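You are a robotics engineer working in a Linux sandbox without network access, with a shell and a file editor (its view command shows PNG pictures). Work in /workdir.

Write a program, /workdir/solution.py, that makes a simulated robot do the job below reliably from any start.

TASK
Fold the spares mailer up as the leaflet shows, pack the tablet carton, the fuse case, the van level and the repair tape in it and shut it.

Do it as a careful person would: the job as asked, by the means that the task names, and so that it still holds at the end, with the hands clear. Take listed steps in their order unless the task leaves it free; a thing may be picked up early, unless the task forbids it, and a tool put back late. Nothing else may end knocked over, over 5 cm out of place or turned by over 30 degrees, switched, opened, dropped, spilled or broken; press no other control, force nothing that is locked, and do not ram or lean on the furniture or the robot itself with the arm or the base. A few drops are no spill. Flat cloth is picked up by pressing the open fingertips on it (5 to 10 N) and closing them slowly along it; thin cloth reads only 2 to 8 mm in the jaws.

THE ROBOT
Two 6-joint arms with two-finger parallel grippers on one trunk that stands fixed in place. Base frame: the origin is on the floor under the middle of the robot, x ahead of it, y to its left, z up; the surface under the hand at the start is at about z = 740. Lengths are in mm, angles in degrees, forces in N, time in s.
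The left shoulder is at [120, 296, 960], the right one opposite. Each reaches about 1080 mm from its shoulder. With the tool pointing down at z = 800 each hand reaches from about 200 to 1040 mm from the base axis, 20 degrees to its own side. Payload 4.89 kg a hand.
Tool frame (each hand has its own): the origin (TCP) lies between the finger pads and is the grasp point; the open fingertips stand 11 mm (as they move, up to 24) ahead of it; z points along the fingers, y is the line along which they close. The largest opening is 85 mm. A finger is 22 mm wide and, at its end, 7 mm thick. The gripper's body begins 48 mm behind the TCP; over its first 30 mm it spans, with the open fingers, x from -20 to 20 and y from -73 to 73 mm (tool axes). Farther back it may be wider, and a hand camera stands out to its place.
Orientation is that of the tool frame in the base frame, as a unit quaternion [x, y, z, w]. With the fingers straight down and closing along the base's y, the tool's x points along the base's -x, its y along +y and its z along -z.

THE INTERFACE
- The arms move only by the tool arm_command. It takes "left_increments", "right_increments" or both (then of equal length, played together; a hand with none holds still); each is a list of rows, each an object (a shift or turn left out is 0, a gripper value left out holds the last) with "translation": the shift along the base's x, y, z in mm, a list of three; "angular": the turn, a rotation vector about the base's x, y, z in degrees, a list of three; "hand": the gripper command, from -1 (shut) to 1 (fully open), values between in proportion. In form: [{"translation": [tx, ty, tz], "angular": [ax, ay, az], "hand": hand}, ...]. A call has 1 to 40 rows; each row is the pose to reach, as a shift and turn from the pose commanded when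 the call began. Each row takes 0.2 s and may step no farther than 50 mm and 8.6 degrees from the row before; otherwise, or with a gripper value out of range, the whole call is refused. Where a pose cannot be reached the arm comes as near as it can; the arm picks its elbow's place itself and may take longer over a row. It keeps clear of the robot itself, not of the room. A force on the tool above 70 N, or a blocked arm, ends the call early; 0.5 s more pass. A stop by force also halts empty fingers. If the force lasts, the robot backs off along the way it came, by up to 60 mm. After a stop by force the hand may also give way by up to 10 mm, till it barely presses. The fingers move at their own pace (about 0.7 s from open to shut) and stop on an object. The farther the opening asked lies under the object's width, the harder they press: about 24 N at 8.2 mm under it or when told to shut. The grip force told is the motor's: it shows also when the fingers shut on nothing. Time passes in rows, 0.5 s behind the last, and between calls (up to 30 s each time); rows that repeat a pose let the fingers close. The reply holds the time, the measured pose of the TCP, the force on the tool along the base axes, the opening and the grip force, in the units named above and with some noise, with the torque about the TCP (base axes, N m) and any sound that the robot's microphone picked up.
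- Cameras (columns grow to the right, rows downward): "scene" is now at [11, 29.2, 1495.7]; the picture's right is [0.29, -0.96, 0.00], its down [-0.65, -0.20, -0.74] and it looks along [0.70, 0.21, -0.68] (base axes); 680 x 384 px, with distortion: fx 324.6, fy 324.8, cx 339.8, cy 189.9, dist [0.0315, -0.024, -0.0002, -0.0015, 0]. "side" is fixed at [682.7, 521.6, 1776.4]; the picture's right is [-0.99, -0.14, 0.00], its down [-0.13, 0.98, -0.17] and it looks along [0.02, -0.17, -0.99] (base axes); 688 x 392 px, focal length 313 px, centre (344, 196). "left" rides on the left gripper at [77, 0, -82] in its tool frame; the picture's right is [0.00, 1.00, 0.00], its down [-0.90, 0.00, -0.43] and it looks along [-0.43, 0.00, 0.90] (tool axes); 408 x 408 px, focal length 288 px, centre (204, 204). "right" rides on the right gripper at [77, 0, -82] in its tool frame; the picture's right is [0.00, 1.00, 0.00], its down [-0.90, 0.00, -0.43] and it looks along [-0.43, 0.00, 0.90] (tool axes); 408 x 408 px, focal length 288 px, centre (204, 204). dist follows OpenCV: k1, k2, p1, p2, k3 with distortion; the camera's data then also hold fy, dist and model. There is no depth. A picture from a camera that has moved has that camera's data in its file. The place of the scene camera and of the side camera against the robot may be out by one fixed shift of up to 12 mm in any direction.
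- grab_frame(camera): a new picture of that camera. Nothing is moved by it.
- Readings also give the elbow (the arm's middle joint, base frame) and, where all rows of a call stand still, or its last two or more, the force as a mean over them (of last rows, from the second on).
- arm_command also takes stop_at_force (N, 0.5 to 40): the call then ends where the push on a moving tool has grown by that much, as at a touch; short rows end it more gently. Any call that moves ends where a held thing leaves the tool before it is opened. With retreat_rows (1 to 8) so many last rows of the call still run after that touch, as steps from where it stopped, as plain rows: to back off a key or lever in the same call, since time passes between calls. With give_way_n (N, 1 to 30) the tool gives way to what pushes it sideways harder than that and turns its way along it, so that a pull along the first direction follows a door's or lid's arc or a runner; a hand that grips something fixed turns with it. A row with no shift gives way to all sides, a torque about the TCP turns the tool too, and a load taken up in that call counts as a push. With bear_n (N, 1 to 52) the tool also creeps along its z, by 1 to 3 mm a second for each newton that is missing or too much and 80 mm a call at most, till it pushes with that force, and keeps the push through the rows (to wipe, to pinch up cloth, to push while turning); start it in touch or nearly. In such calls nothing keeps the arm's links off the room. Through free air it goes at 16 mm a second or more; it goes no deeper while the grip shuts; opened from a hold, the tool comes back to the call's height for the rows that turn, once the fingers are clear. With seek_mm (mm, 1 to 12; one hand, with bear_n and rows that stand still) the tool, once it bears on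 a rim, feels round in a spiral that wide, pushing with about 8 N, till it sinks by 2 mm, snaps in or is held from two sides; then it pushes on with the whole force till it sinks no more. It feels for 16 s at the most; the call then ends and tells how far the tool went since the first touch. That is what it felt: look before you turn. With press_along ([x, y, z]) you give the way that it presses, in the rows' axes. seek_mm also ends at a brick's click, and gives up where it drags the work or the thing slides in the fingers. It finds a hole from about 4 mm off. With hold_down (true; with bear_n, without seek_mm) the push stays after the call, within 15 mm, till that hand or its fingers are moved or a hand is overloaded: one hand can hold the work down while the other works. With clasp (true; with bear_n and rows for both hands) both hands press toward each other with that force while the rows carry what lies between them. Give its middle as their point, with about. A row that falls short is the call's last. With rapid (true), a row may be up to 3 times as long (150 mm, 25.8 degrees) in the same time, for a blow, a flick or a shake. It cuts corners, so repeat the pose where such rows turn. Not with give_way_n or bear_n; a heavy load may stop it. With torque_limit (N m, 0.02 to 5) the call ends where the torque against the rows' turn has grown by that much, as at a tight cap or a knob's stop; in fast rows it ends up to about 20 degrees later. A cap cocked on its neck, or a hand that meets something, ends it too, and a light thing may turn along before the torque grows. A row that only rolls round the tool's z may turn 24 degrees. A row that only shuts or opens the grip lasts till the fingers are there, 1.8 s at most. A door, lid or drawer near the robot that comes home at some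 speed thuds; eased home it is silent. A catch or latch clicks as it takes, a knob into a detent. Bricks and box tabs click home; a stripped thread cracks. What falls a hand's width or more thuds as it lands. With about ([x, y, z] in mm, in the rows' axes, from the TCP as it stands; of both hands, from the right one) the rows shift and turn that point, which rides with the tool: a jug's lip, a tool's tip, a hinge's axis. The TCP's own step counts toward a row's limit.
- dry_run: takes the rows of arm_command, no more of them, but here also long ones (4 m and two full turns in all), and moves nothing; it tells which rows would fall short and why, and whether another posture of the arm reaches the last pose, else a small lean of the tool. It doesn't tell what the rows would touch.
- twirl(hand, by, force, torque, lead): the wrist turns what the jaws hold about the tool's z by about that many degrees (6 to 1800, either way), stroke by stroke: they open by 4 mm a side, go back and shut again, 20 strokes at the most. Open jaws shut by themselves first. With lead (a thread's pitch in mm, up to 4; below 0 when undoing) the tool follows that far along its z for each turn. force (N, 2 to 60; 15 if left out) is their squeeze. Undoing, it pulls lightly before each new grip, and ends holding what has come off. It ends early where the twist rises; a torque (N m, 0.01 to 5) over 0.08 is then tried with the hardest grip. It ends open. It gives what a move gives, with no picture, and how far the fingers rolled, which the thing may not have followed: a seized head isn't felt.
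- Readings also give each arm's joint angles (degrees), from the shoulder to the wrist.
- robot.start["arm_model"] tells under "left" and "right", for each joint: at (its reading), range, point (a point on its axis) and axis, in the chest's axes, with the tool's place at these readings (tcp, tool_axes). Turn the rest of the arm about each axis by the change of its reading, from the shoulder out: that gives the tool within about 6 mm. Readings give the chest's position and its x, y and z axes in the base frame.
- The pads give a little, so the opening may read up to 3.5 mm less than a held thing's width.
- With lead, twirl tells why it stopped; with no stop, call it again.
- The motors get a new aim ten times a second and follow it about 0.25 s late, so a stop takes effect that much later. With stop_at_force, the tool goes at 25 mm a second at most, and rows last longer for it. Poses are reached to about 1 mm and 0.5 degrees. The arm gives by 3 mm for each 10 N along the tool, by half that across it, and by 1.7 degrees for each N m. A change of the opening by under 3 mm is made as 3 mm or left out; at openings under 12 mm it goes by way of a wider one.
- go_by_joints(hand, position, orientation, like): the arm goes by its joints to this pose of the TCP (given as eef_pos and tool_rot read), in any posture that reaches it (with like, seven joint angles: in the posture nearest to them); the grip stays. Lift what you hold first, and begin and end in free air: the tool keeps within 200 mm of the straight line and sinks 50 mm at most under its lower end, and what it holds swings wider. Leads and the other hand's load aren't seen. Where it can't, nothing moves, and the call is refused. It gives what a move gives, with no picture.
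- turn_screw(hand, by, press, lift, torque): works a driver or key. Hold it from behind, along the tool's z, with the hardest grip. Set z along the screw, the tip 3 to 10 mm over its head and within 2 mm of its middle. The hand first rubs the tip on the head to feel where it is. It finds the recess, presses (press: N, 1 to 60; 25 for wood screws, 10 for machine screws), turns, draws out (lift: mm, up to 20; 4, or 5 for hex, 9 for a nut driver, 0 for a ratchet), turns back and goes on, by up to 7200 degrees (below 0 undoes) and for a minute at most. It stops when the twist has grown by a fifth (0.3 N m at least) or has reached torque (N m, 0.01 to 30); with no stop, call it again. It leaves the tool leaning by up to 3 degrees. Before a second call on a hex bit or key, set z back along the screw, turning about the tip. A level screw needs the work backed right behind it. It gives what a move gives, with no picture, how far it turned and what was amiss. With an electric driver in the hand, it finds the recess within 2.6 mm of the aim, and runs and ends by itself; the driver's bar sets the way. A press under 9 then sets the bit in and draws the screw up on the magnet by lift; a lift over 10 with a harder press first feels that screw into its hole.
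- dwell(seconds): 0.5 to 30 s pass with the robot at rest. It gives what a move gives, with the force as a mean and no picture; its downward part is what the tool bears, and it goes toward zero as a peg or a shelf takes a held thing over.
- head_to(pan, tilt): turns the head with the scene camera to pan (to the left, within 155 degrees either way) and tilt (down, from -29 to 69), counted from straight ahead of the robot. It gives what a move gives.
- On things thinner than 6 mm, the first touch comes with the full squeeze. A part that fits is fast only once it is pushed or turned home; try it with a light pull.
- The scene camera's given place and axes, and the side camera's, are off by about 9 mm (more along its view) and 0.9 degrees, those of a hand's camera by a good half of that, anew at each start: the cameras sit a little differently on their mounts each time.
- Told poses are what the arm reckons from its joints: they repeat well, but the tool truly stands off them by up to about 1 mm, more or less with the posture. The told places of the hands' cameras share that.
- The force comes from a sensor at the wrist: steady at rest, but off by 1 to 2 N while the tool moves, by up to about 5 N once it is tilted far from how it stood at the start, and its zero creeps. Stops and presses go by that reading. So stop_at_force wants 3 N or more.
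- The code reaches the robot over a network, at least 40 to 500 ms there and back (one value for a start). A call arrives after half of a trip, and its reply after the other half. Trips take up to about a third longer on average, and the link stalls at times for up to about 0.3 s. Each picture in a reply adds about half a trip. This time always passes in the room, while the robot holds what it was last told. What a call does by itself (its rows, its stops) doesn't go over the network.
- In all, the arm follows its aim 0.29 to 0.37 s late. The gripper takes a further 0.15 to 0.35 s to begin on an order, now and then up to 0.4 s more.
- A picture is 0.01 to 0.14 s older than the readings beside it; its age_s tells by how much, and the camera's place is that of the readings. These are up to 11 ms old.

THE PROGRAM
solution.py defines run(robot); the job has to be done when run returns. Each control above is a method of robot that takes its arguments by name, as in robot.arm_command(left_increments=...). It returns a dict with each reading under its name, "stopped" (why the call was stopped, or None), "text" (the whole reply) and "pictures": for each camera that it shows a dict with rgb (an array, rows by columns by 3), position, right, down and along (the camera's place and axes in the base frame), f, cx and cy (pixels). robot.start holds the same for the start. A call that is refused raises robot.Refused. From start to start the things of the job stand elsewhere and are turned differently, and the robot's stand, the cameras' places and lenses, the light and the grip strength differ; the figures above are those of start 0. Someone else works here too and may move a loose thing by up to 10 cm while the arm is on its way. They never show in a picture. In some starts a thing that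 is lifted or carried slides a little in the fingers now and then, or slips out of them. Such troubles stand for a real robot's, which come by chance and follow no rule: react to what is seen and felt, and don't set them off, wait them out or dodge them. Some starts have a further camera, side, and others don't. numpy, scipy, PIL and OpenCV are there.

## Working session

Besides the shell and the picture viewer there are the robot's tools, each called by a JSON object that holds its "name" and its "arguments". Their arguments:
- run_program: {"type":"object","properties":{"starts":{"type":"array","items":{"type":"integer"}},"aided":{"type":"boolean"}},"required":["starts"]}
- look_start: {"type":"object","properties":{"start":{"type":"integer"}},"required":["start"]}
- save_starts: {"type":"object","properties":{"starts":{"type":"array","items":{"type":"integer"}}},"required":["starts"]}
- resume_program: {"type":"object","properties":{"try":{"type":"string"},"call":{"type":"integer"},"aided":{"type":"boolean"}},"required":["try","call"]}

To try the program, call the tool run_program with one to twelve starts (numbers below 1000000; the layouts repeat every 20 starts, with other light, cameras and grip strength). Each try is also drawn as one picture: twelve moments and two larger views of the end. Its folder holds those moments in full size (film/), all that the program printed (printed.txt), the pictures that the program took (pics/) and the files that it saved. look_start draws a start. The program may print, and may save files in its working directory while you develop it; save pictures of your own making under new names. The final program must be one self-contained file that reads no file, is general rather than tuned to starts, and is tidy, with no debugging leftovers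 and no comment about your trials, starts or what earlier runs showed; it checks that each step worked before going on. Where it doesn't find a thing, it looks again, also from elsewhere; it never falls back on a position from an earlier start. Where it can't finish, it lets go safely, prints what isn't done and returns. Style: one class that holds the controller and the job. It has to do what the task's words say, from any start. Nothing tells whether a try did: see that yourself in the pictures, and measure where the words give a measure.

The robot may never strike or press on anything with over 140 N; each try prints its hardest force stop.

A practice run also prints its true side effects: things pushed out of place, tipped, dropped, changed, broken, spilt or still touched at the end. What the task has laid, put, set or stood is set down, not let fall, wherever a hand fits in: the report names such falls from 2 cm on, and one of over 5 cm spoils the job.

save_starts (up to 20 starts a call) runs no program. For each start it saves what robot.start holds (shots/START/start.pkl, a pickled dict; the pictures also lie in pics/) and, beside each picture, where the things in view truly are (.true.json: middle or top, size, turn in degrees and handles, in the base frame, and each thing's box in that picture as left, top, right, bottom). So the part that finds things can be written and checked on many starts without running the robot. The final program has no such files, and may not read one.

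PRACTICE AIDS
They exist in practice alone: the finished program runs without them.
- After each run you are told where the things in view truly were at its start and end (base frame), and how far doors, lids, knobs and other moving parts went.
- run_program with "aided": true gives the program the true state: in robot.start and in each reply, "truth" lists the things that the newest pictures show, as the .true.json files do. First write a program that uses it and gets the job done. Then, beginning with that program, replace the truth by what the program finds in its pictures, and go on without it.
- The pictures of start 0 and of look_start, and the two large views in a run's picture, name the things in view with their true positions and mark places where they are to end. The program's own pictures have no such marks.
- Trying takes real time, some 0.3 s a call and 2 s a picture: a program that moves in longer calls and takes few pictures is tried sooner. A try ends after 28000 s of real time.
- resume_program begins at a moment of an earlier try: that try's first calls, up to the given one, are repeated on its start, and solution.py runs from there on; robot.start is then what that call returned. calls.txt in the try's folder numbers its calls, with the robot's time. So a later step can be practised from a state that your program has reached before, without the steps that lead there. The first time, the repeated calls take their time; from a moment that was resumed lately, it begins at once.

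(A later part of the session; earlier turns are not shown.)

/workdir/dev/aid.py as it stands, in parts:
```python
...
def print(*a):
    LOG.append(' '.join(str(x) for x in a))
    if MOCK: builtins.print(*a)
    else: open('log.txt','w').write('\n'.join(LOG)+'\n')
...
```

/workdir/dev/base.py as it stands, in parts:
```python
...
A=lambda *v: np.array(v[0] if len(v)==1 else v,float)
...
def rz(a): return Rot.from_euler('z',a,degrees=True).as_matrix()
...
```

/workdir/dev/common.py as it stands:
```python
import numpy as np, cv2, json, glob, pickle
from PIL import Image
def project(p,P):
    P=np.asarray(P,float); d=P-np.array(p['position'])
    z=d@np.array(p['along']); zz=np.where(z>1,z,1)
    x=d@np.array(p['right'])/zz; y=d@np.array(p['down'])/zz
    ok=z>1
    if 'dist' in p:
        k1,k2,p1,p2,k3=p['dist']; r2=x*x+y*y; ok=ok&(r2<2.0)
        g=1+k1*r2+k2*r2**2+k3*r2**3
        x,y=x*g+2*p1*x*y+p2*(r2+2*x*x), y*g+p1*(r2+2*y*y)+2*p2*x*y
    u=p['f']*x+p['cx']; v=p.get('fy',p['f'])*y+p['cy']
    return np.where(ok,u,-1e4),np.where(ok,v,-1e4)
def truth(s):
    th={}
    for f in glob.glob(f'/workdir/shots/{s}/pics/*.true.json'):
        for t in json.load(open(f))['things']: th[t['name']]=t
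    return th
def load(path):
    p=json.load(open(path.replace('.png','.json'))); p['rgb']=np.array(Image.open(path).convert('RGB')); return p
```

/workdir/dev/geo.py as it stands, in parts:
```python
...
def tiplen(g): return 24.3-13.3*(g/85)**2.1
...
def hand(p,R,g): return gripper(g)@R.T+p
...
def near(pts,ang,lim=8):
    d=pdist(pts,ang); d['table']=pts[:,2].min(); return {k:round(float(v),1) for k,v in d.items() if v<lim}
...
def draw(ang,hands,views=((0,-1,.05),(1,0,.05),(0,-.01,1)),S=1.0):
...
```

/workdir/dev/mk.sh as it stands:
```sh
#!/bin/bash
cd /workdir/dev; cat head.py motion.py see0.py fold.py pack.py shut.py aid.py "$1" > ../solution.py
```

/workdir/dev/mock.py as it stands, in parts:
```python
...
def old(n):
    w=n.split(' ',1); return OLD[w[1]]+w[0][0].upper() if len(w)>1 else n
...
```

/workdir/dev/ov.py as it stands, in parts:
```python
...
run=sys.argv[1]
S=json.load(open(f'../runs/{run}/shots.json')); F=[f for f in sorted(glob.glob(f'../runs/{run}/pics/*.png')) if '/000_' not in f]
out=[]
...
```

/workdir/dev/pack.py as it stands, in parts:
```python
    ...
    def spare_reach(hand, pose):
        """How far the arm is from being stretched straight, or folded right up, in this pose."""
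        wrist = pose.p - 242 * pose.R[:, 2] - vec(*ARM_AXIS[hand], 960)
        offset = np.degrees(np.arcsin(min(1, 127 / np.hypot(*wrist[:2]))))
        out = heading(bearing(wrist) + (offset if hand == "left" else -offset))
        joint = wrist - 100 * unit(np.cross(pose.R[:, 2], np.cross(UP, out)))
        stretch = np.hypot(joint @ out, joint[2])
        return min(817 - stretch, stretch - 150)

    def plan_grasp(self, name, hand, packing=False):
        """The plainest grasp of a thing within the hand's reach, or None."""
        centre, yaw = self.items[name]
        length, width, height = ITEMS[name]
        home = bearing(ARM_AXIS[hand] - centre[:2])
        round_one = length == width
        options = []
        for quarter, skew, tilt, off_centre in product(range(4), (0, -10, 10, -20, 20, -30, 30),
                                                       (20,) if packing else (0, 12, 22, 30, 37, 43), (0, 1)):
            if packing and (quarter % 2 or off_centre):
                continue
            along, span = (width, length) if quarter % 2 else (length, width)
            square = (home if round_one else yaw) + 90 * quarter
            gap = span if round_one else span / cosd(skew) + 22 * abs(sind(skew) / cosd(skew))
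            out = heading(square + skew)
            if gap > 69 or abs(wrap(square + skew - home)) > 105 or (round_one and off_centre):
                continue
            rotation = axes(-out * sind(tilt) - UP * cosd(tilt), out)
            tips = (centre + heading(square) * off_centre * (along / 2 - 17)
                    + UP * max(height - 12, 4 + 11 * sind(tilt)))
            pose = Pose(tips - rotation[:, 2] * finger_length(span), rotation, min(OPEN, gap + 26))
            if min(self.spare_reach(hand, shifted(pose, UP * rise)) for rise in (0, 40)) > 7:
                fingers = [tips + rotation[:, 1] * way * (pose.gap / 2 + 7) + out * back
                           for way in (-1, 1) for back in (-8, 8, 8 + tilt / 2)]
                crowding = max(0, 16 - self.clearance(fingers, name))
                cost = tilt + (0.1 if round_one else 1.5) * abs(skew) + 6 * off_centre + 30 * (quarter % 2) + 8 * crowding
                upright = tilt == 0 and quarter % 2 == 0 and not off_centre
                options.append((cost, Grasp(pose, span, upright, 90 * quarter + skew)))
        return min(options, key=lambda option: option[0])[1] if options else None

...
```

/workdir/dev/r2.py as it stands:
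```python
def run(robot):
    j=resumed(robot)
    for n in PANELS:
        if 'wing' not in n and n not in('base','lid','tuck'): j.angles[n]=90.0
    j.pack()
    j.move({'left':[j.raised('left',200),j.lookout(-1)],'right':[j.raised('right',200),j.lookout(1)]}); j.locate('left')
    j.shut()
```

{"name": "resume_program", "arguments": {"try": "018_start4", "call": 153, "aided": true}}

```text
start 4: the program crashed; ended at 417 s after 28 calls; force stops 0; side effects: none; picture: runs/019_start4/film.png
truly, at the start (base frame, mm): spares mailer middle [779.0, 151.0, 741.0], turned -173.0 degrees; tablet carton middle [1025.0, -16.0, 749.0], turned 1.0 degrees; spares mailer inside top [779.0, 147.0, 743.0], turned -173.0 degrees; fuse case middle [1059.0, 198.0, 749.0], turned 129.0 degrees; van level middle [467.0, 126.0, 748.0], turned -37.0 degrees; repair tape middle [583.0, -121.0, 749.0], turned -21.0 degrees; spares mailer right front ear middle [649.0, 220.0, 741.0], turned to -0.0 degrees (shut 90.0, open 0.0); leaflet middle [740.0, -310.0, 873.0], turned -178.0 degrees; spares mailer right lid wing middle [692.0, -31.0, 741.0], turned to 0.0 degrees (shut 90.0, open 0.0); spares mailer front wall middle [768.0, 236.0, 741.0], turned to 0.0 degrees (shut 90.0, open 0.0); spares mailer right outer wall middle [652.0, 136.0, 741.0], turned to -0.0 degrees (shut 90.0, open 0.0); spares mailer right wall top middle [620.0, 132.0, 741.0], turned to 0.0 degrees (shut 90.0, open 0.0); spares mailer right back ear middle [670.0, 53.0, 741.0], turned to 0.0 degrees (shut 90.0, open 0.0); spares mailer right inner wall middle [588.0, 128.0, 741.0], turned to 0.0 degrees (shut 90.0, open 0.0); spares mailer tuck flap middle [810.0, -96.0, 741.0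], turned to -0.0 degrees (shut 90.0, open 0.0); spares mailer lid middle [800.0, -17.0, 741.0], turned to -0.0 degrees (shut 90.0, open 0.0)
truly, at the end (base frame, mm): spares mailer middle [459.0, 69.0, 741.0], turned -90.0 degrees; tablet carton middle [466.0, 101.0, 752.0], turned 0.0 degrees; spares mailer inside top [463.0, 69.0, 743.0], turned -90.0 degrees; fuse case middle [466.0, 37.0, 752.0], turned -180.0 degrees; van level middle [340.0, -220.0, 748.0], turned -144.0 degrees; repair tape middle [780.0, -340.0, 749.0], turned -43.0 degrees; spares mailer left lid wing middle [516.0, 177.0, 855.0], turned to 0.1 degrees (shut 90.0, open 0.0); spares mailer right front ear middle [427.0, -26.0, 769.0], turned to 89.5 degrees (shut 90.0, open 0.0); spares mailer right wall top middle [459.0, -27.0, 800.0], turned to 81.4 degrees (shut 90.0, open 0.0); spares mailer right outer wall middle [459.0, -30.0, 771.0], turned to 89.6 degrees (shut 90.0, open 0.0); spares mailer right inner wall middle [459.0, -23.0, 772.0], turned to 97.8 degrees (shut 90.0, open 0.0); spares mailer left wall top middle [459.0, 164.0, 800.0], turned to 81.6 degrees (shut 90.0, open 0.0); spares mailer right lid wing middle [516.0, -40.0, 855.0], turned to 0.8 degrees (shut 90.0, open 0.0); spares mailer right back ear middle [491.0, -26.0, 769.0], turned to 89.5 degrees (shut 90.0, open 0.0); spares mailer left front ear middle [427.0, 164.0, 769.0], turned to 89.5 degrees (shut 90.0, open 0.0); spares mailer left outer wall middle [459.0, 167.0, 771.0], turned to 89.6 degrees (shut 90.0, open 0.0)
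truly, parts that move: spares mailer right front ear turns from 90 (shut) to 0 (open) degrees: -0 at the start, -13.4 to 169.6 on the way, 89.5 at the end; spares mailer right lid wing turns from 90 (shut) to 0 (open) degrees: 0 at the start, 0 to 0.9 on the way, 0.8 at the end; spares mailer front wall turns from 90 (shut) to 0 (open) degrees: 0 at the start, 0 to 142.8 on the way, 89.3 at the end; spares mailer right outer wall turns from 90 (shut) to 0 (open) degrees: -0 at the start, -0 to 90.3 on the way, 89.6 at the end; spares mailer right wall top turns from 90 (shut) to 0 (open) degrees: 0 at the start, 0 to 98 on the way, 81.4 at the end; spares mailer right back ear turns from 90 (shut) to 0 (open) degrees: 0 at the start, 0 to 156.7 on the way, 89.5 at the end; spares mailer right inner wall turns from 90 (shut) to 0 (open) degrees: 0 at the start, 0 to 109 on the way, 97.8 at the end; spares mailer tuck flap turns from 90 (shut) to 0 (open) degrees: -0 at the start, -0 to -0 on the way, 0 at the end
Traceback (most recent call last):
  File "solution.py", line 849, in run
    j.pack()
    ~~~~~~^^
  File "solution.py", line 685, in pack
    self.stow(name, HAND[side])
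    ~~~~~~~~~^^^^^^^^^^^^^^^^^^
  File "solution.py", line 674, in stow
    grasp = self.pick(name, hand, packing=True)
  File "solution.py", line 632, in pick
    near = shifted(grasp.pose, UP * 22 - grasp.pose.R[:, 2] * 10)
                   ^^^^^^^^^^
AttributeError: 'NoneType' object has no attribute 'pose'
```

```bash
cd /workdir/dev; python3 - <<'E'
from common import *
import json
print(truth(4)['leaflet'])
p=load('../runs/018_start4/pics/003_scene.png'); im=p['rgb'].copy()
im=cv2.resize(im,None,fx=2,fy=2,interpolation=cv2.INTER_CUBIC)
for P,c in (((780,-340,740),(255,0,0)),((885,-118,740),(0,255,0)),((740,-310,873),(0,0,255)),((530,-213,740),(255,255,0)),((950,-213,740),(255,255,0))):
    u,v=project(p,P); cv2.circle(im,(int(2*u),int(2*v)),5,c,-1)
q=np.array(Image.open('../runs/019_start4/film.png').convert('RGB')); print(q.shape)
Image.fromarray(im).save('/tmp/m.png')
E
```

```text
{'name': 'leaflet', 'centre': [740.0, -310.0, 873.0], 'size': [420.0, 193.0, 265.0], 'yaw': -178.0, 'tilt': 0, 'foot_top_z': [740.0, 1005.0]}
(1000, 1280, 3)
```

View /tmp/m.png

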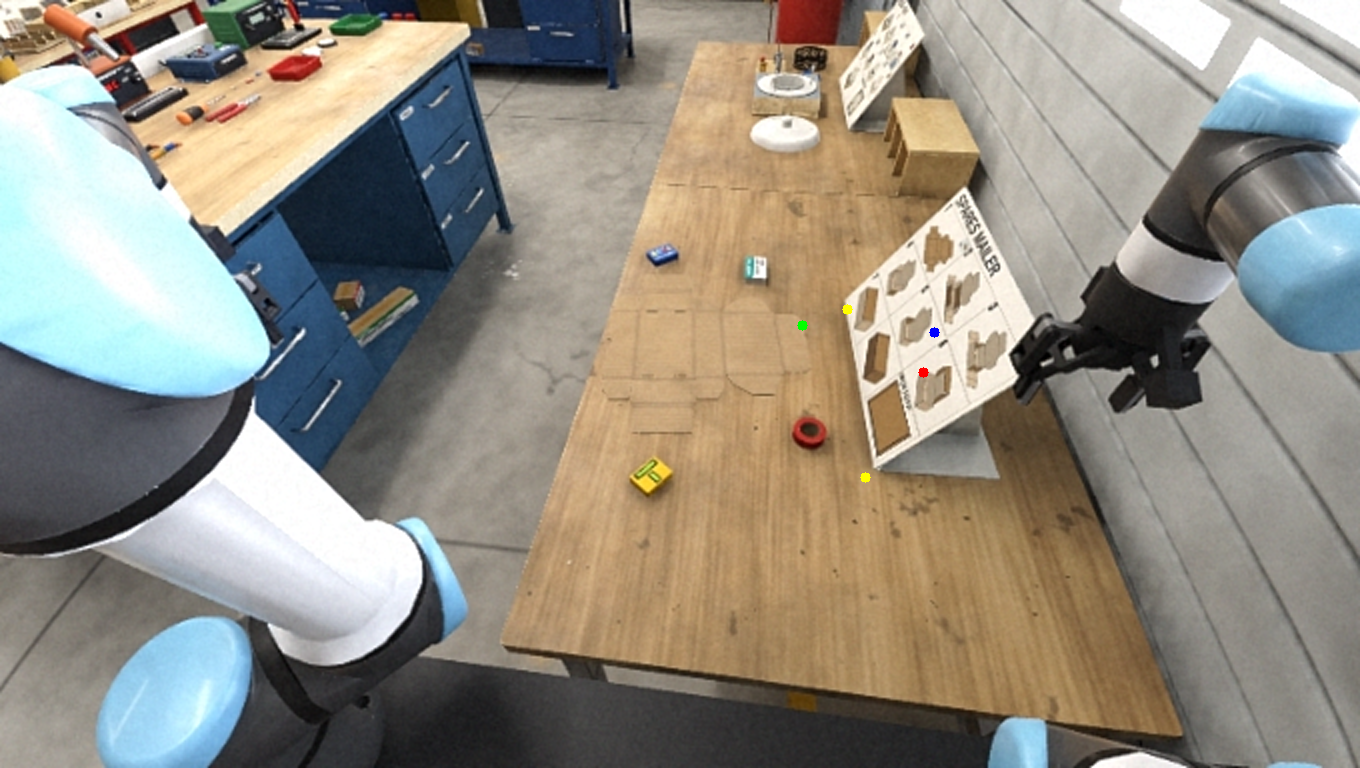

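```bash
cd /workdir/dev; python3 - <<'E'
s=open('pack.py').read()
s=s.replace("(20,) if packing else","(20, 14) if packing else").replace("stretch - 150","stretch - 135")
s=s.replace("cost = tilt + (0.1","cost = abs(tilt - 20 * packing) + (0.1")
open('pack.py','w').write(s)
E
./mk.sh r2.py
```

```text
(no output)
```

{"name": "resume_program", "arguments": {"try": "018_start4", "call": 153, "aided": true}}

```text
start 4: the program ran to its end; ended at 647 s after 132 calls; force stops 0; side effects: none; picture: runs/020_start4/film.png
truly, at the start (base frame, mm): spares mailer middle [779.0, 151.0, 741.0], turned -173.0 degrees; tablet carton middle [1025.0, -16.0, 749.0], turned 1.0 degrees; spares mailer inside top [779.0, 147.0, 743.0], turned -173.0 degrees; fuse case middle [1059.0, 198.0, 749.0], turned 129.0 degrees; van level middle [467.0, 126.0, 748.0], turned -37.0 degrees; repair tape middle [583.0, -121.0, 749.0], turned -21.0 degrees; spares mailer right front ear middle [649.0, 220.0, 741.0], turned to -0.0 degrees (shut 90.0, open 0.0); leaflet middle [740.0, -310.0, 873.0], turned -178.0 degrees; spares mailer right lid wing middle [692.0, -31.0, 741.0], turned to 0.0 degrees (shut 90.0, open 0.0); spares mailer front wall middle [768.0, 236.0, 741.0], turned to 0.0 degrees (shut 90.0, open 0.0); spares mailer right outer wall middle [652.0, 136.0, 741.0], turned to -0.0 degrees (shut 90.0, open 0.0); spares mailer right wall top middle [620.0, 132.0, 741.0], turned to 0.0 degrees (shut 90.0, open 0.0); spares mailer right back ear middle [670.0, 53.0, 741.0], turned to 0.0 degrees (shut 90.0, open 0.0); spares mailer right inner wall middle [588.0, 128.0, 741.0], turned to 0.0 degrees (shut 90.0, open 0.0); spares mailer tuck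 flap middle [810.0, -96.0, 741.0], turned to -0.0 degrees (shut 90.0, open 0.0); spares mailer lid middle [800.0, -17.0, 741.0], turned to -0.0 degrees (shut 90.0, open 0.0)
truly, at the end (base frame, mm): spares mailer middle [457.0, 68.0, 741.0], turned -90.0 degrees; tablet carton middle [465.0, 101.0, 752.0], turned 0.0 degrees; fuse case middle [465.0, 36.0, 752.0], turned -180.0 degrees; van level middle [466.0, 101.0, 770.0], turned 180.0 degrees; repair tape middle [464.0, 36.0, 770.0], turned -46.0 degrees; spares mailer right wall top middle [457.0, -27.0, 800.0], turned to 81.6 degrees (shut 90.0, open 0.0); spares mailer right front ear middle [425.0, -27.0, 769.0], turned to 89.5 degrees (shut 90.0, open 0.0); spares mailer right lid wing middle [457.0, -19.0, 776.0], turned to 90.0 degrees (shut 90.0, open 0.0); spares mailer right inner wall middle [457.0, -23.0, 772.0], turned to 97.6 degrees (shut 90.0, open 0.0); spares mailer right outer wall middle [457.0, -30.0, 771.0], turned to 89.6 degrees (shut 90.0, open 0.0); spares mailer lid middle [457.0, 68.0, 797.0], turned to 91.2 degrees (shut 90.0, open 0.0); spares mailer front wall middle [400.0, 68.0, 770.0], turned to 89.2 degrees (shut 90.0, open 0.0); spares mailer tuck flap middle [403.0, 68.0, 769.0], turned to 88.3 degrees (shut 90.0, open 0.0); spares mailer back wall middle [513.0, 68.0, 771.0], turned to 91.2 degrees (shut 90.0, open 0.0); spares mailer left wall top middle [457.0, 163.0, 800.0], turned to 81.9 degrees (shut 90.0, open 0.0); spares mailer left lid wing middle [457.0, 155.0, 776.0], turned to 89.7 degrees (shut 90.0, open 0.0)
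truly, parts that move: spares mailer right front ear turns from 90 (shut) to 0 (open) degrees: -0 at the start, -0 to 89.5 on the way, 89.5 at the end; spares mailer right lid wing turns from 90 (shut) to 0 (open) degrees: 0 at the start, 0 to 155.9 on the way, 90 at the end; spares mailer front wall turns from 90 (shut) to 0 (open) degrees: 0 at the start, 0 to 90.9 on the way, 89.2 at the end; spares mailer right outer wall turns from 90 (shut) to 0 (open) degrees: -0 at the start, -0 to 89.6 on the way, 89.6 at the end; spares mailer right wall top turns from 90 (shut) to 0 (open) degrees: 0 at the start, 0 to 81.6 on the way, 81.6 at the end; spares mailer right back ear turns from 90 (shut) to 0 (open) degrees: 0 at the start, 0 to 0 on the way, 0 at the end; spares mailer right inner wall turns from 90 (shut) to 0 (open) degrees: 0 at the start, 0 to 97.8 on the way, 97.6 at the end; spares mailer tuck flap turns from 90 (shut) to 0 (open) degrees: -0 at the start, -0 to 117.9 on the way, 88.3 at the end
```

```bash
cd /workdir/dev; sed -E 's/ (l|r)(be|fe|iw|wt|ow)=[0-9]+//g' ../runs/020_start4/log.txt | cut -c1-200
```

```text
7 t369 picked tablet carton: off [0. 0. 1.] 0 tilt 0 back=90 front=89 | L [-0.  1.  0.] 45.4 R [ 0. -1. -1.] 0.0
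   STOP 10 stopped in row 3 (left hand): the force on the tool changed by as much as was asked; the commanded pose now lies on the row's line
10 t378 set tablet carton: off [0. 0. 1.] 0 tilt 0 front=89 back=90 | L [-0.  1.  1.] 45.4 R [ 0. -1. -1.] 0.0
13 t381 stowed tablet carton: off [-1.  0.  1.] 0 tilt 0 front=89 back=90 | L [-0.  1. -0.] 51.1 R [-0. -1. -1.] 0.0
19 t397 picked fuse case: off [-1.  0.  1.] 0 tilt 0 back=90 | L [-1.  0. -0.] 43.9 R [ 0. -1. -1.] 0.0
   STOP 22 stopped in row 3 (left hand): the force on the tool changed by as much as was asked; the commanded pose now lies on the row's line
22 t406 set fuse case: off [-1.  0.  1.] 0 tilt 0 back=90 front=89 | L [0. 0. 2.] 43.9 R [-0. -1. -1.] 0.0
25 t410 stowed fuse case: off [ 1. -0.  1.] 0 tilt 0 front=89 back=90 | L [-0.  0.  0.] 49.0 R [-0. -1. -1.] 0.0
   TEXT 29 right hand out of reach, approached as far as the arm can: row 9 (row 9: the arm would meet the robot's body; short by 9.0 mm and 0.0 degrees)
31 t424 picked van level: off [ 1. -0.  1.] 0 tilt 0 front=89 | L [1. 0. 0.] 0.0 R [ 0. -1. -2.] 43.9
   STOP 34 stopped in row 3 (right hand): the force on the tool changed by as much as was asked; the commanded pose now lies on the row's lin
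34 t433 set van level: off [ 1. -0.  1.] 0 tilt 0 back=90 front=89 | L [ 0. -0.  1.] 0.0 R [-0. -0. -0.] 43.9
37 t437 stowed van level: off [ 1. -0.  1.] 0 tilt 0 front=89 back=90 | L [ 0. -0.  1.] 0.0 R [ 0. -1. -2.] 49.0
43 t451 picked repair tape: off [ 1. -0.  1.] 0 tilt 0 front=89 back=90 | L [1. 0. 0.] 0.0 R [-0. -1. -2.] 50.0
   STOP 46 stopped in row 3 (right hand): the force on the tool changed by as much as was asked; the commanded pose now lies on the row's lin
46 t460 set repair tape: off [ 1. -0.  1.] 0 tilt 0 back=90 front=89 | L [ 0. -0.  0.] 0.0 R [-0. -1. -0.] 50.0
49 t464 stowed repair tape: off [ 1. -0.  1.] 0 tilt 0 front=89 back=90 | L [0. 0. 0.] 0.0 R [-0. -1. -2.] 59.8
51 t467 locate: off [ 1. -0.  1.] 0 tilt 0 | L [ 1. -1.  1.] 0.0 R [-0. -0. -1.] 0.0
55 t475 lid pinched: off [-0. -1.  1.] 0 tilt 0 back=90 front=89 | L [ 0. -1.  0.] 2.9 R [-0. -1. -1.] 0.0
58 t483 flap begun: off [-1. -1.  1.] -1 tilt 0 tuck=18 lid=2 back=90 front=89 | L [-3. -1.  1.] 3.2 R [ 4. -1.  4.] 32.0
60 t486 flap half: off [-1. -1.  2.] -1 tilt 0 tuck=50 back=90 front=89 | L [-0. -2.  1.] 3.2 R [ 1. -1.  6.] 51.1
63 t494 flap squeezed: off [1. 3. 2.] 2 tilt 0 tuck=75 lid=-3 back=90 front=89 | L [14. -2.  1.] 4.0 R [-14.  -2.  14.] 44.6
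65 t497 flap free: off [0. 1. 1.] 1 tilt 0 tuck=42 back=90 front=89 | L [ 2. -1.  0.] 2.9 R [-0. -1. -1.] 47.2
74 t516 flap begun: off [-0. -1.  2.] 0 tilt 1 front=91 lw=19 back=91 | L [3. 0. 0.] 27.7 R [-2. -2. 12.] 2.9
76 t519 flap half: off [-0. -1.  2.] 0 tilt 1 lw=94 front=91 lid=3 | L [2. 2. 0.] 47.9 R [-1. -2. 10.] 2.9
79 t528 flap squeezed: off [0. 0. 1.] 0 tilt 0 lw=156 front=90 | L [0. 0. 1.] 14.8 R [-0. -2.  9.] 2.9
81 t531 flap free: off [0. 0. 1.] 0 tilt 0 front=90 lw=90 back=90 | L [ 0. -2.  0.] 46.8 R [-1. -2. 12.] 2.9
85 t541 locate: off [-0. -1.  1.] 0 tilt 0 lw=90 tuck=42 | L [ 1. -1.  0.] 0.0 R [-0. -1. -1.] 29.9
91 t556 flap begun: off [-0. -2.  2.] 0 tilt 1 front=91 rw=20 back=91 lw=90 | L [-3.  2. 15.] 2.9 R [ 0. -2. -0.] 27.7
93 t560 flap half: off [-0. -2.  2.] 0 tilt 0 rw=92 front=91 lid=2 back=91 | L [-1.  2. 11.] 2.9 R [-0. -3. -1.] 47.5
96 t569 flap squeezed: off [-0. -1.  1.] 0 tilt 0 rw=156 front=90 lid=-1 tuck=42 | L [-0.  2. 11.] 3.2 R [-2. -2. -1.] 14.8
98 t572 flap free: off [-0. -1.  1.] 0 tilt 0 front=90 rw=90 back=90 lw=90 | L [-2.  2. 15.] 3.2 R [-1. -0. -1.] 47.2
103 t584 locate: off [-0. -1.  1.] 0 tilt 0 rw=90 tuck=42 front=90 lw=90 back=90 | L [1. 0. 0.] 0.0 R [-1. -0. -1.] 0.0
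106 t590 straddled: off [0. 0. 2.] 0 tilt 0 tuck=106 lid=3 rw=90 lw=90 back=90 front=90 | L [ 0. -0.  1.] 0.0 R [-2. -0.  8.] 35.3
109 t594 lid 70: off [0. 0. 1.] 0 tilt 0 tuck=112 lid=15 rw=90 lw=90 back=91 front=90 | L [ 0. -0.  1.] 0.0 R [-0.  1.  4.] 35.3
112 t599 lid 50: off [-0. -2.  1.] 0 tilt 0 tuck=118 lid=34 rw=90 lw=90 front=90 back=91 | L [ 0. -1.  1.] 0.0 R [0. 0. 2.] 33.8
115 t602 lid 35: off [-0. -2.  1.] 0 tilt 0 tuck=118 lid=51 front=90 rw=90 lw=90 back=91 | L [ 0. -0.  1.] 0.0 R [-2. -1.  2.] 33.5
118 t605 lid 22: off [0. 0. 1.] 0 tilt 0 tuck=116 lid=65 front=90 rw=90 lw=90 back=91 | L [ 0. -1.  1.] 0.0 R [-3. -1.  0.] 33.5
121 t611 lid down: off [0. 0. 1.] 0 tilt 0 tuck=94 front=89 lid=85 rw=90 lw=90 back=91 | L [ 0. -0.  1.] 0.0 R [-1. -0.  2.] 65.9
125 t618 lid pressed: off [0. 0. 1.] 0 tilt 0 front=89 tuck=88 lid=91 rw=90 lw=90 back=91 | L [ 0. -0.  1.] 0.0 R [ 1. -1.  9.] 67.3
128 t623 released: off [0. 0. 1.] 0 tilt 0 rw=90 lid=91 front=89 tuck=88 back=91 lw=90 | L [ 0. -0.  1.] 0.0 R [-1. -0. -1.] 0.0
132 t645 later: off [0. 0. 1.] 0 tilt 0 rw=90 lid=91 front=89 tuck=88 back=91 lw=90 | L [ 0. -0.  1.] 0.0 R [-0. -0. -1.] 0.0
```

View /workdir/runs/020_start4/film.png

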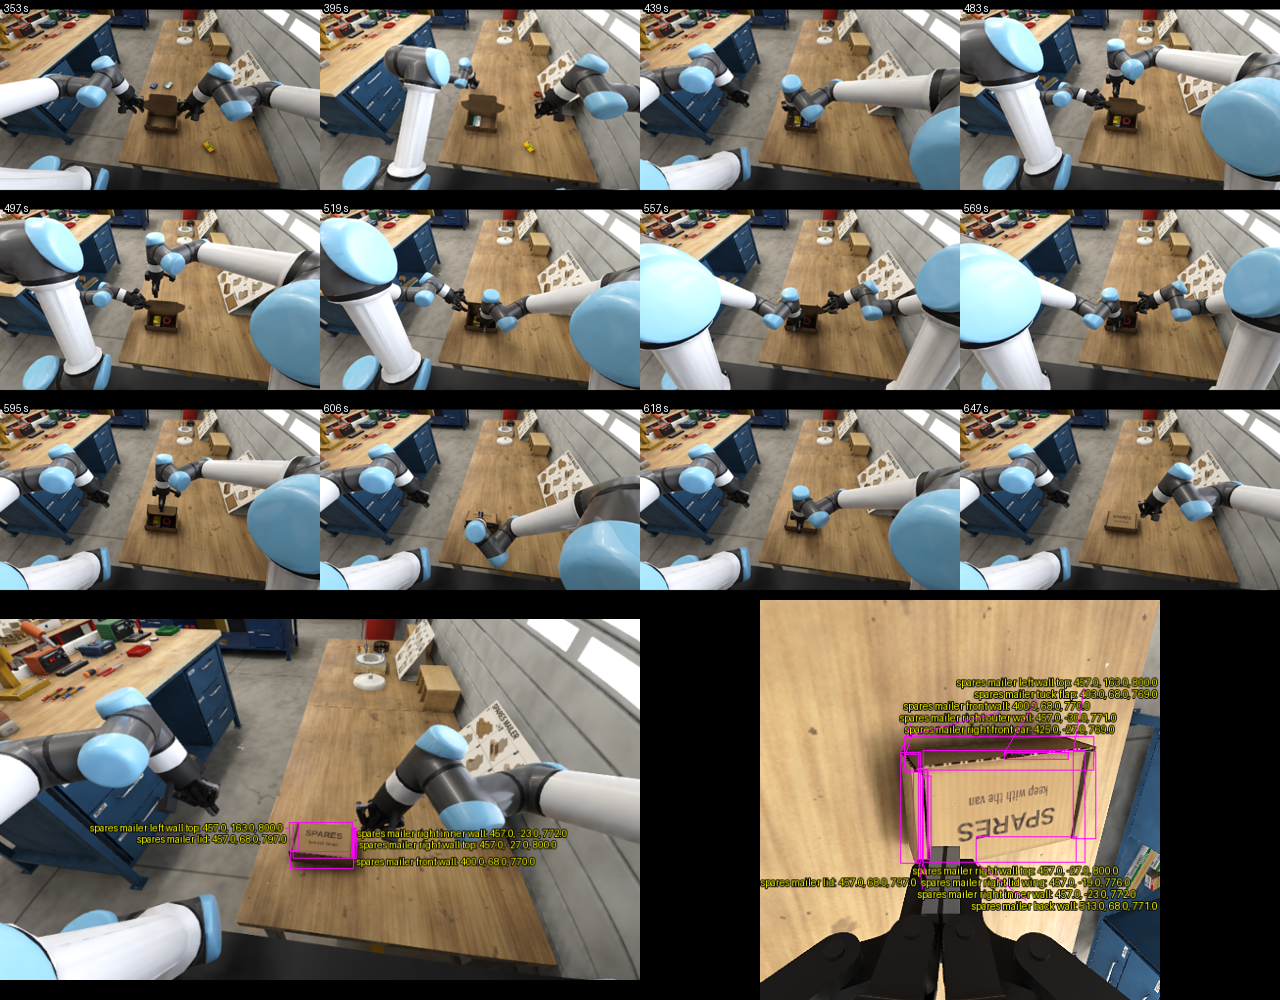

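```bash
cd /workdir/dev; cat > crop.py <<'E'
import json,glob,sys,numpy as np,cv2
from PIL import Image
from common import *
run=sys.argv[1]; cam=sys.argv[2]; a,b=int(sys.argv[3]),int(sys.argv[4]); cols=int(sys.argv[5]); Z=int(sys.argv[6]) if len(sys.argv)>6 else 320
S=json.load(open(f'../runs/{run}/shots.json')); F=[f for f in sorted(glob.glob(f'../runs/{run}/pics/*.png'))]
F=F[-len(S):]
out=[]
for s,f in zip(S,F):
    if not(a<=s['n']<=b) or s['camera'] not in cam: continue
    p=load(f); im=p['rgb']
    if s['camera']=='scene' and s['origin']:
        u,v=project(p,np.array(s['origin'])+(0,0,110)); W=75; K=Z/2/W
        im=cv2.warpAffine(im,np.array([[K,0,K*(W-u+.5)],[0,K,K*(W-v+.5)]],float),(Z,Z),flags=cv2.INTER_CUBIC)
    else: im=cv2.resize(im,(Z,Z),interpolation=cv2.INTER_AREA)
    im=np.clip(255*(im/255.)**.8,0,255).astype('u1'); cv2.putText(im,str(s['n']),(3,14),0,.5,(255,255,0),1)
    out.append(im)
while len(out)%cols: out.append(out[0]*0)
Image.fromarray(np.vstack([np.hstack(out[i:i+cols]) for i in range(0,len(out),cols)])).save('/tmp/m.png'); print(len(out))
E
python3 crop.py 020_start4 scene 50 135 6 300
```

```text
24
```

View /tmp/m.png

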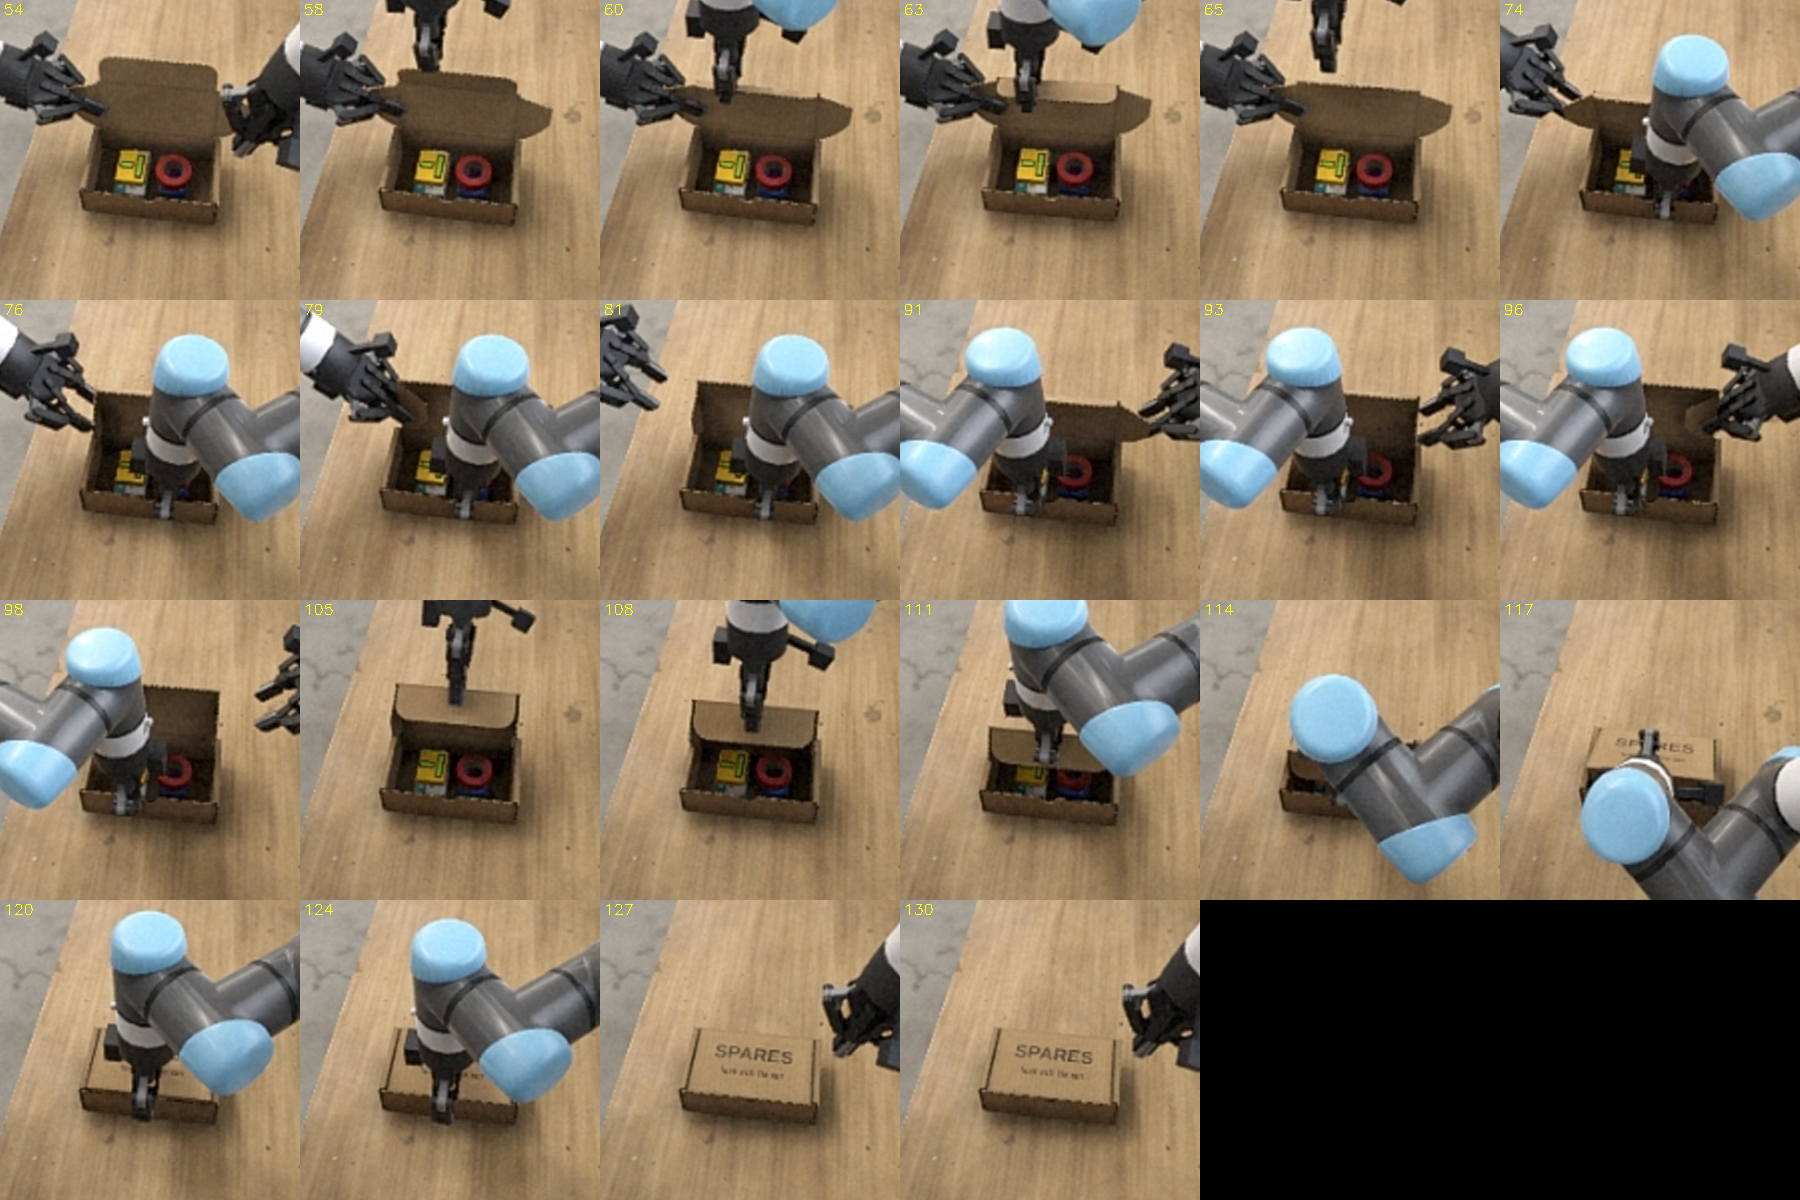

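```bash
cd /workdir/dev; cat > k4.py <<'E'
import json,sys,numpy as np
from geo import *
from mock import old
from common import *
import glob
run=sys.argv[1]
S=json.load(open(f'../runs/{run}/shots.json')); F=sorted(glob.glob(f'../runs/{run}/pics/*.png'))[-len(S):]
rows=[]
for s,f in zip(S,F):
    if str(s['n']) not in sys.argv[2:] or s['camera']!='scene': continue
    T=s['alltruth']; m=T['spares mailer']; o=A(*m['centre'][:2],740); Rm=rz(m['yaw'])
    ang={old(k):t['now'] for k,t in T.items() if 'now' in t}; r=s['readings']; H=[]
    for h in('left','right'):
        p=(A(r[h+'_eef_pos'])-o)@Rm; R=Rm.T@Rot.from_quat(r[h+'_tool_rot']).as_matrix(); g=r[h+'_grip_width']
        H.append(hand(p,R,g)); print(s['n'],h,(p+R[:,2]*tiplen(g)).round(1),g,near(H[-1],ang,4))
    print({k:(v['centre'],v.get('now')) for k,v in s['truth'].items() if k in('tuck','lid')},o)
    im=draw(ang,H,views=((1,0,.01),),S=1.3)
    p=load(f); u,v=project(p,o+Rm@A(-35,40,170)); W=30;K=400/60
    c=cv2.warpAffine(p['rgb'],np.array([[K,0,K*(W-u+.5)],[0,K,K*(W-v+.5)]],float),(460,400),flags=cv2.INTER_CUBIC)
    rows.append(np.vstack([im,np.clip(255*(c/255.)**.6,0,255).astype('u1')]))
Image.fromarray(np.hstack(rows)).save('/tmp/m.png')
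E
python3 k4.py 020_start4 58 60 63 105
```

```text
58 left [-75.9  55.1 106.7] 3.2 {'lid': -0.7, 'wingL': -1.0}
58 right [-34.6  61.1 200. ] 32.0 {'tuck': -1.5}
{'tuck': ([503.0, 68.0, 933.0], 17.9), 'lid': ([513.0, 68.0, 854.0], 1.6)} [458.  69. 740.]
60 left [-76.3  55.8 106.7] 3.2 {'lid': -0.5, 'wingL': -0.6}
60 right [-35.2  51.6 169.6] 51.1 {'tuck': -1.4}
{'tuck': ([493.0, 68.0, 925.0], 49.6), 'lid': ([514.0, 68.0, 854.0], 0.9)} [458.  69. 740.]
63 left [-76.2  59.7 106.6] 4.0 {'lid': -0.3, 'wingL': -0.5}
63 right [-35.3  48.6 149.3] 44.6 {'tuck': -1.5}
{'tuck': ([500.0, 68.0, 917.0], 75.4), 'lid': ([522.0, 69.0, 854.0], -2.8)} [462.  67. 740.]
105 left [-269.2  -70.1  230.1] 0.0 {}
105 right [ -0.3  44.3 153.9] 35.3 {'tuck': -0.9}
{'tuck': ([484.0, 68.0, 901.0], 106.1), 'lid': ([511.0, 68.0, 854.0], 2.8)} [457.  68. 740.]
```

View /tmp/m.png

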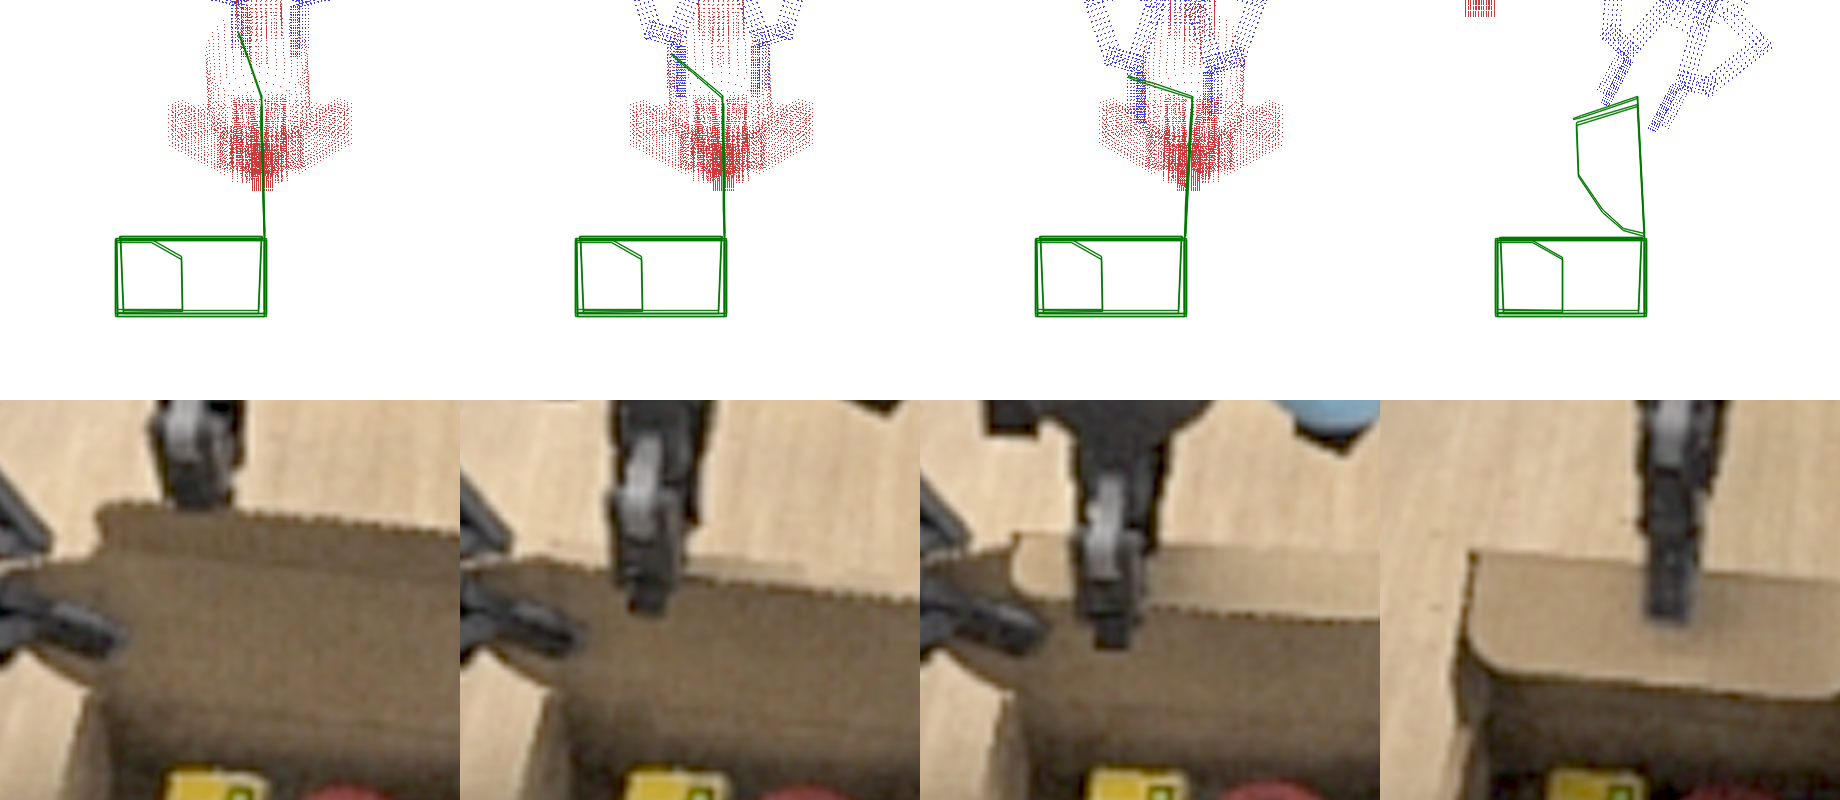

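```bash
cd /workdir/dev; cat > data.py <<'E'
import json,glob,numpy as np
from common import load
def shots(run):
    S=json.load(open(f'/workdir/runs/{run}/shots.json')); F=sorted(glob.glob(f'/workdir/runs/{run}/pics/*.png')); F=[f for f in F if '/000_' not in f][-len(S):]
    for s,f in zip(S,F): s['file']=f; assert f.endswith(s['camera']+'.png')
    return S
E
python3 - <<'E'
from data import *
import cv2
from PIL import Image
out=[]
for s in shots('018_start0')+shots('020_start4'):
    if s['caller'][1]=='locate':
        im=load(s['file'])['rgb'].copy(); cv2.putText(im,f"{s['n']} {s['camera']} {s['caller'][2]}",(3,14),0,.5,(255,255,0),1); out.append(im)
print(len(out)); out=out[:10]+out[-3:]+[out[0]*0]*2
Image.fromarray(np.vstack([np.hstack(out[i:i+5]) for i in (0,5,10)])).save('/tmp/m.png')
E
```

```text
15
```

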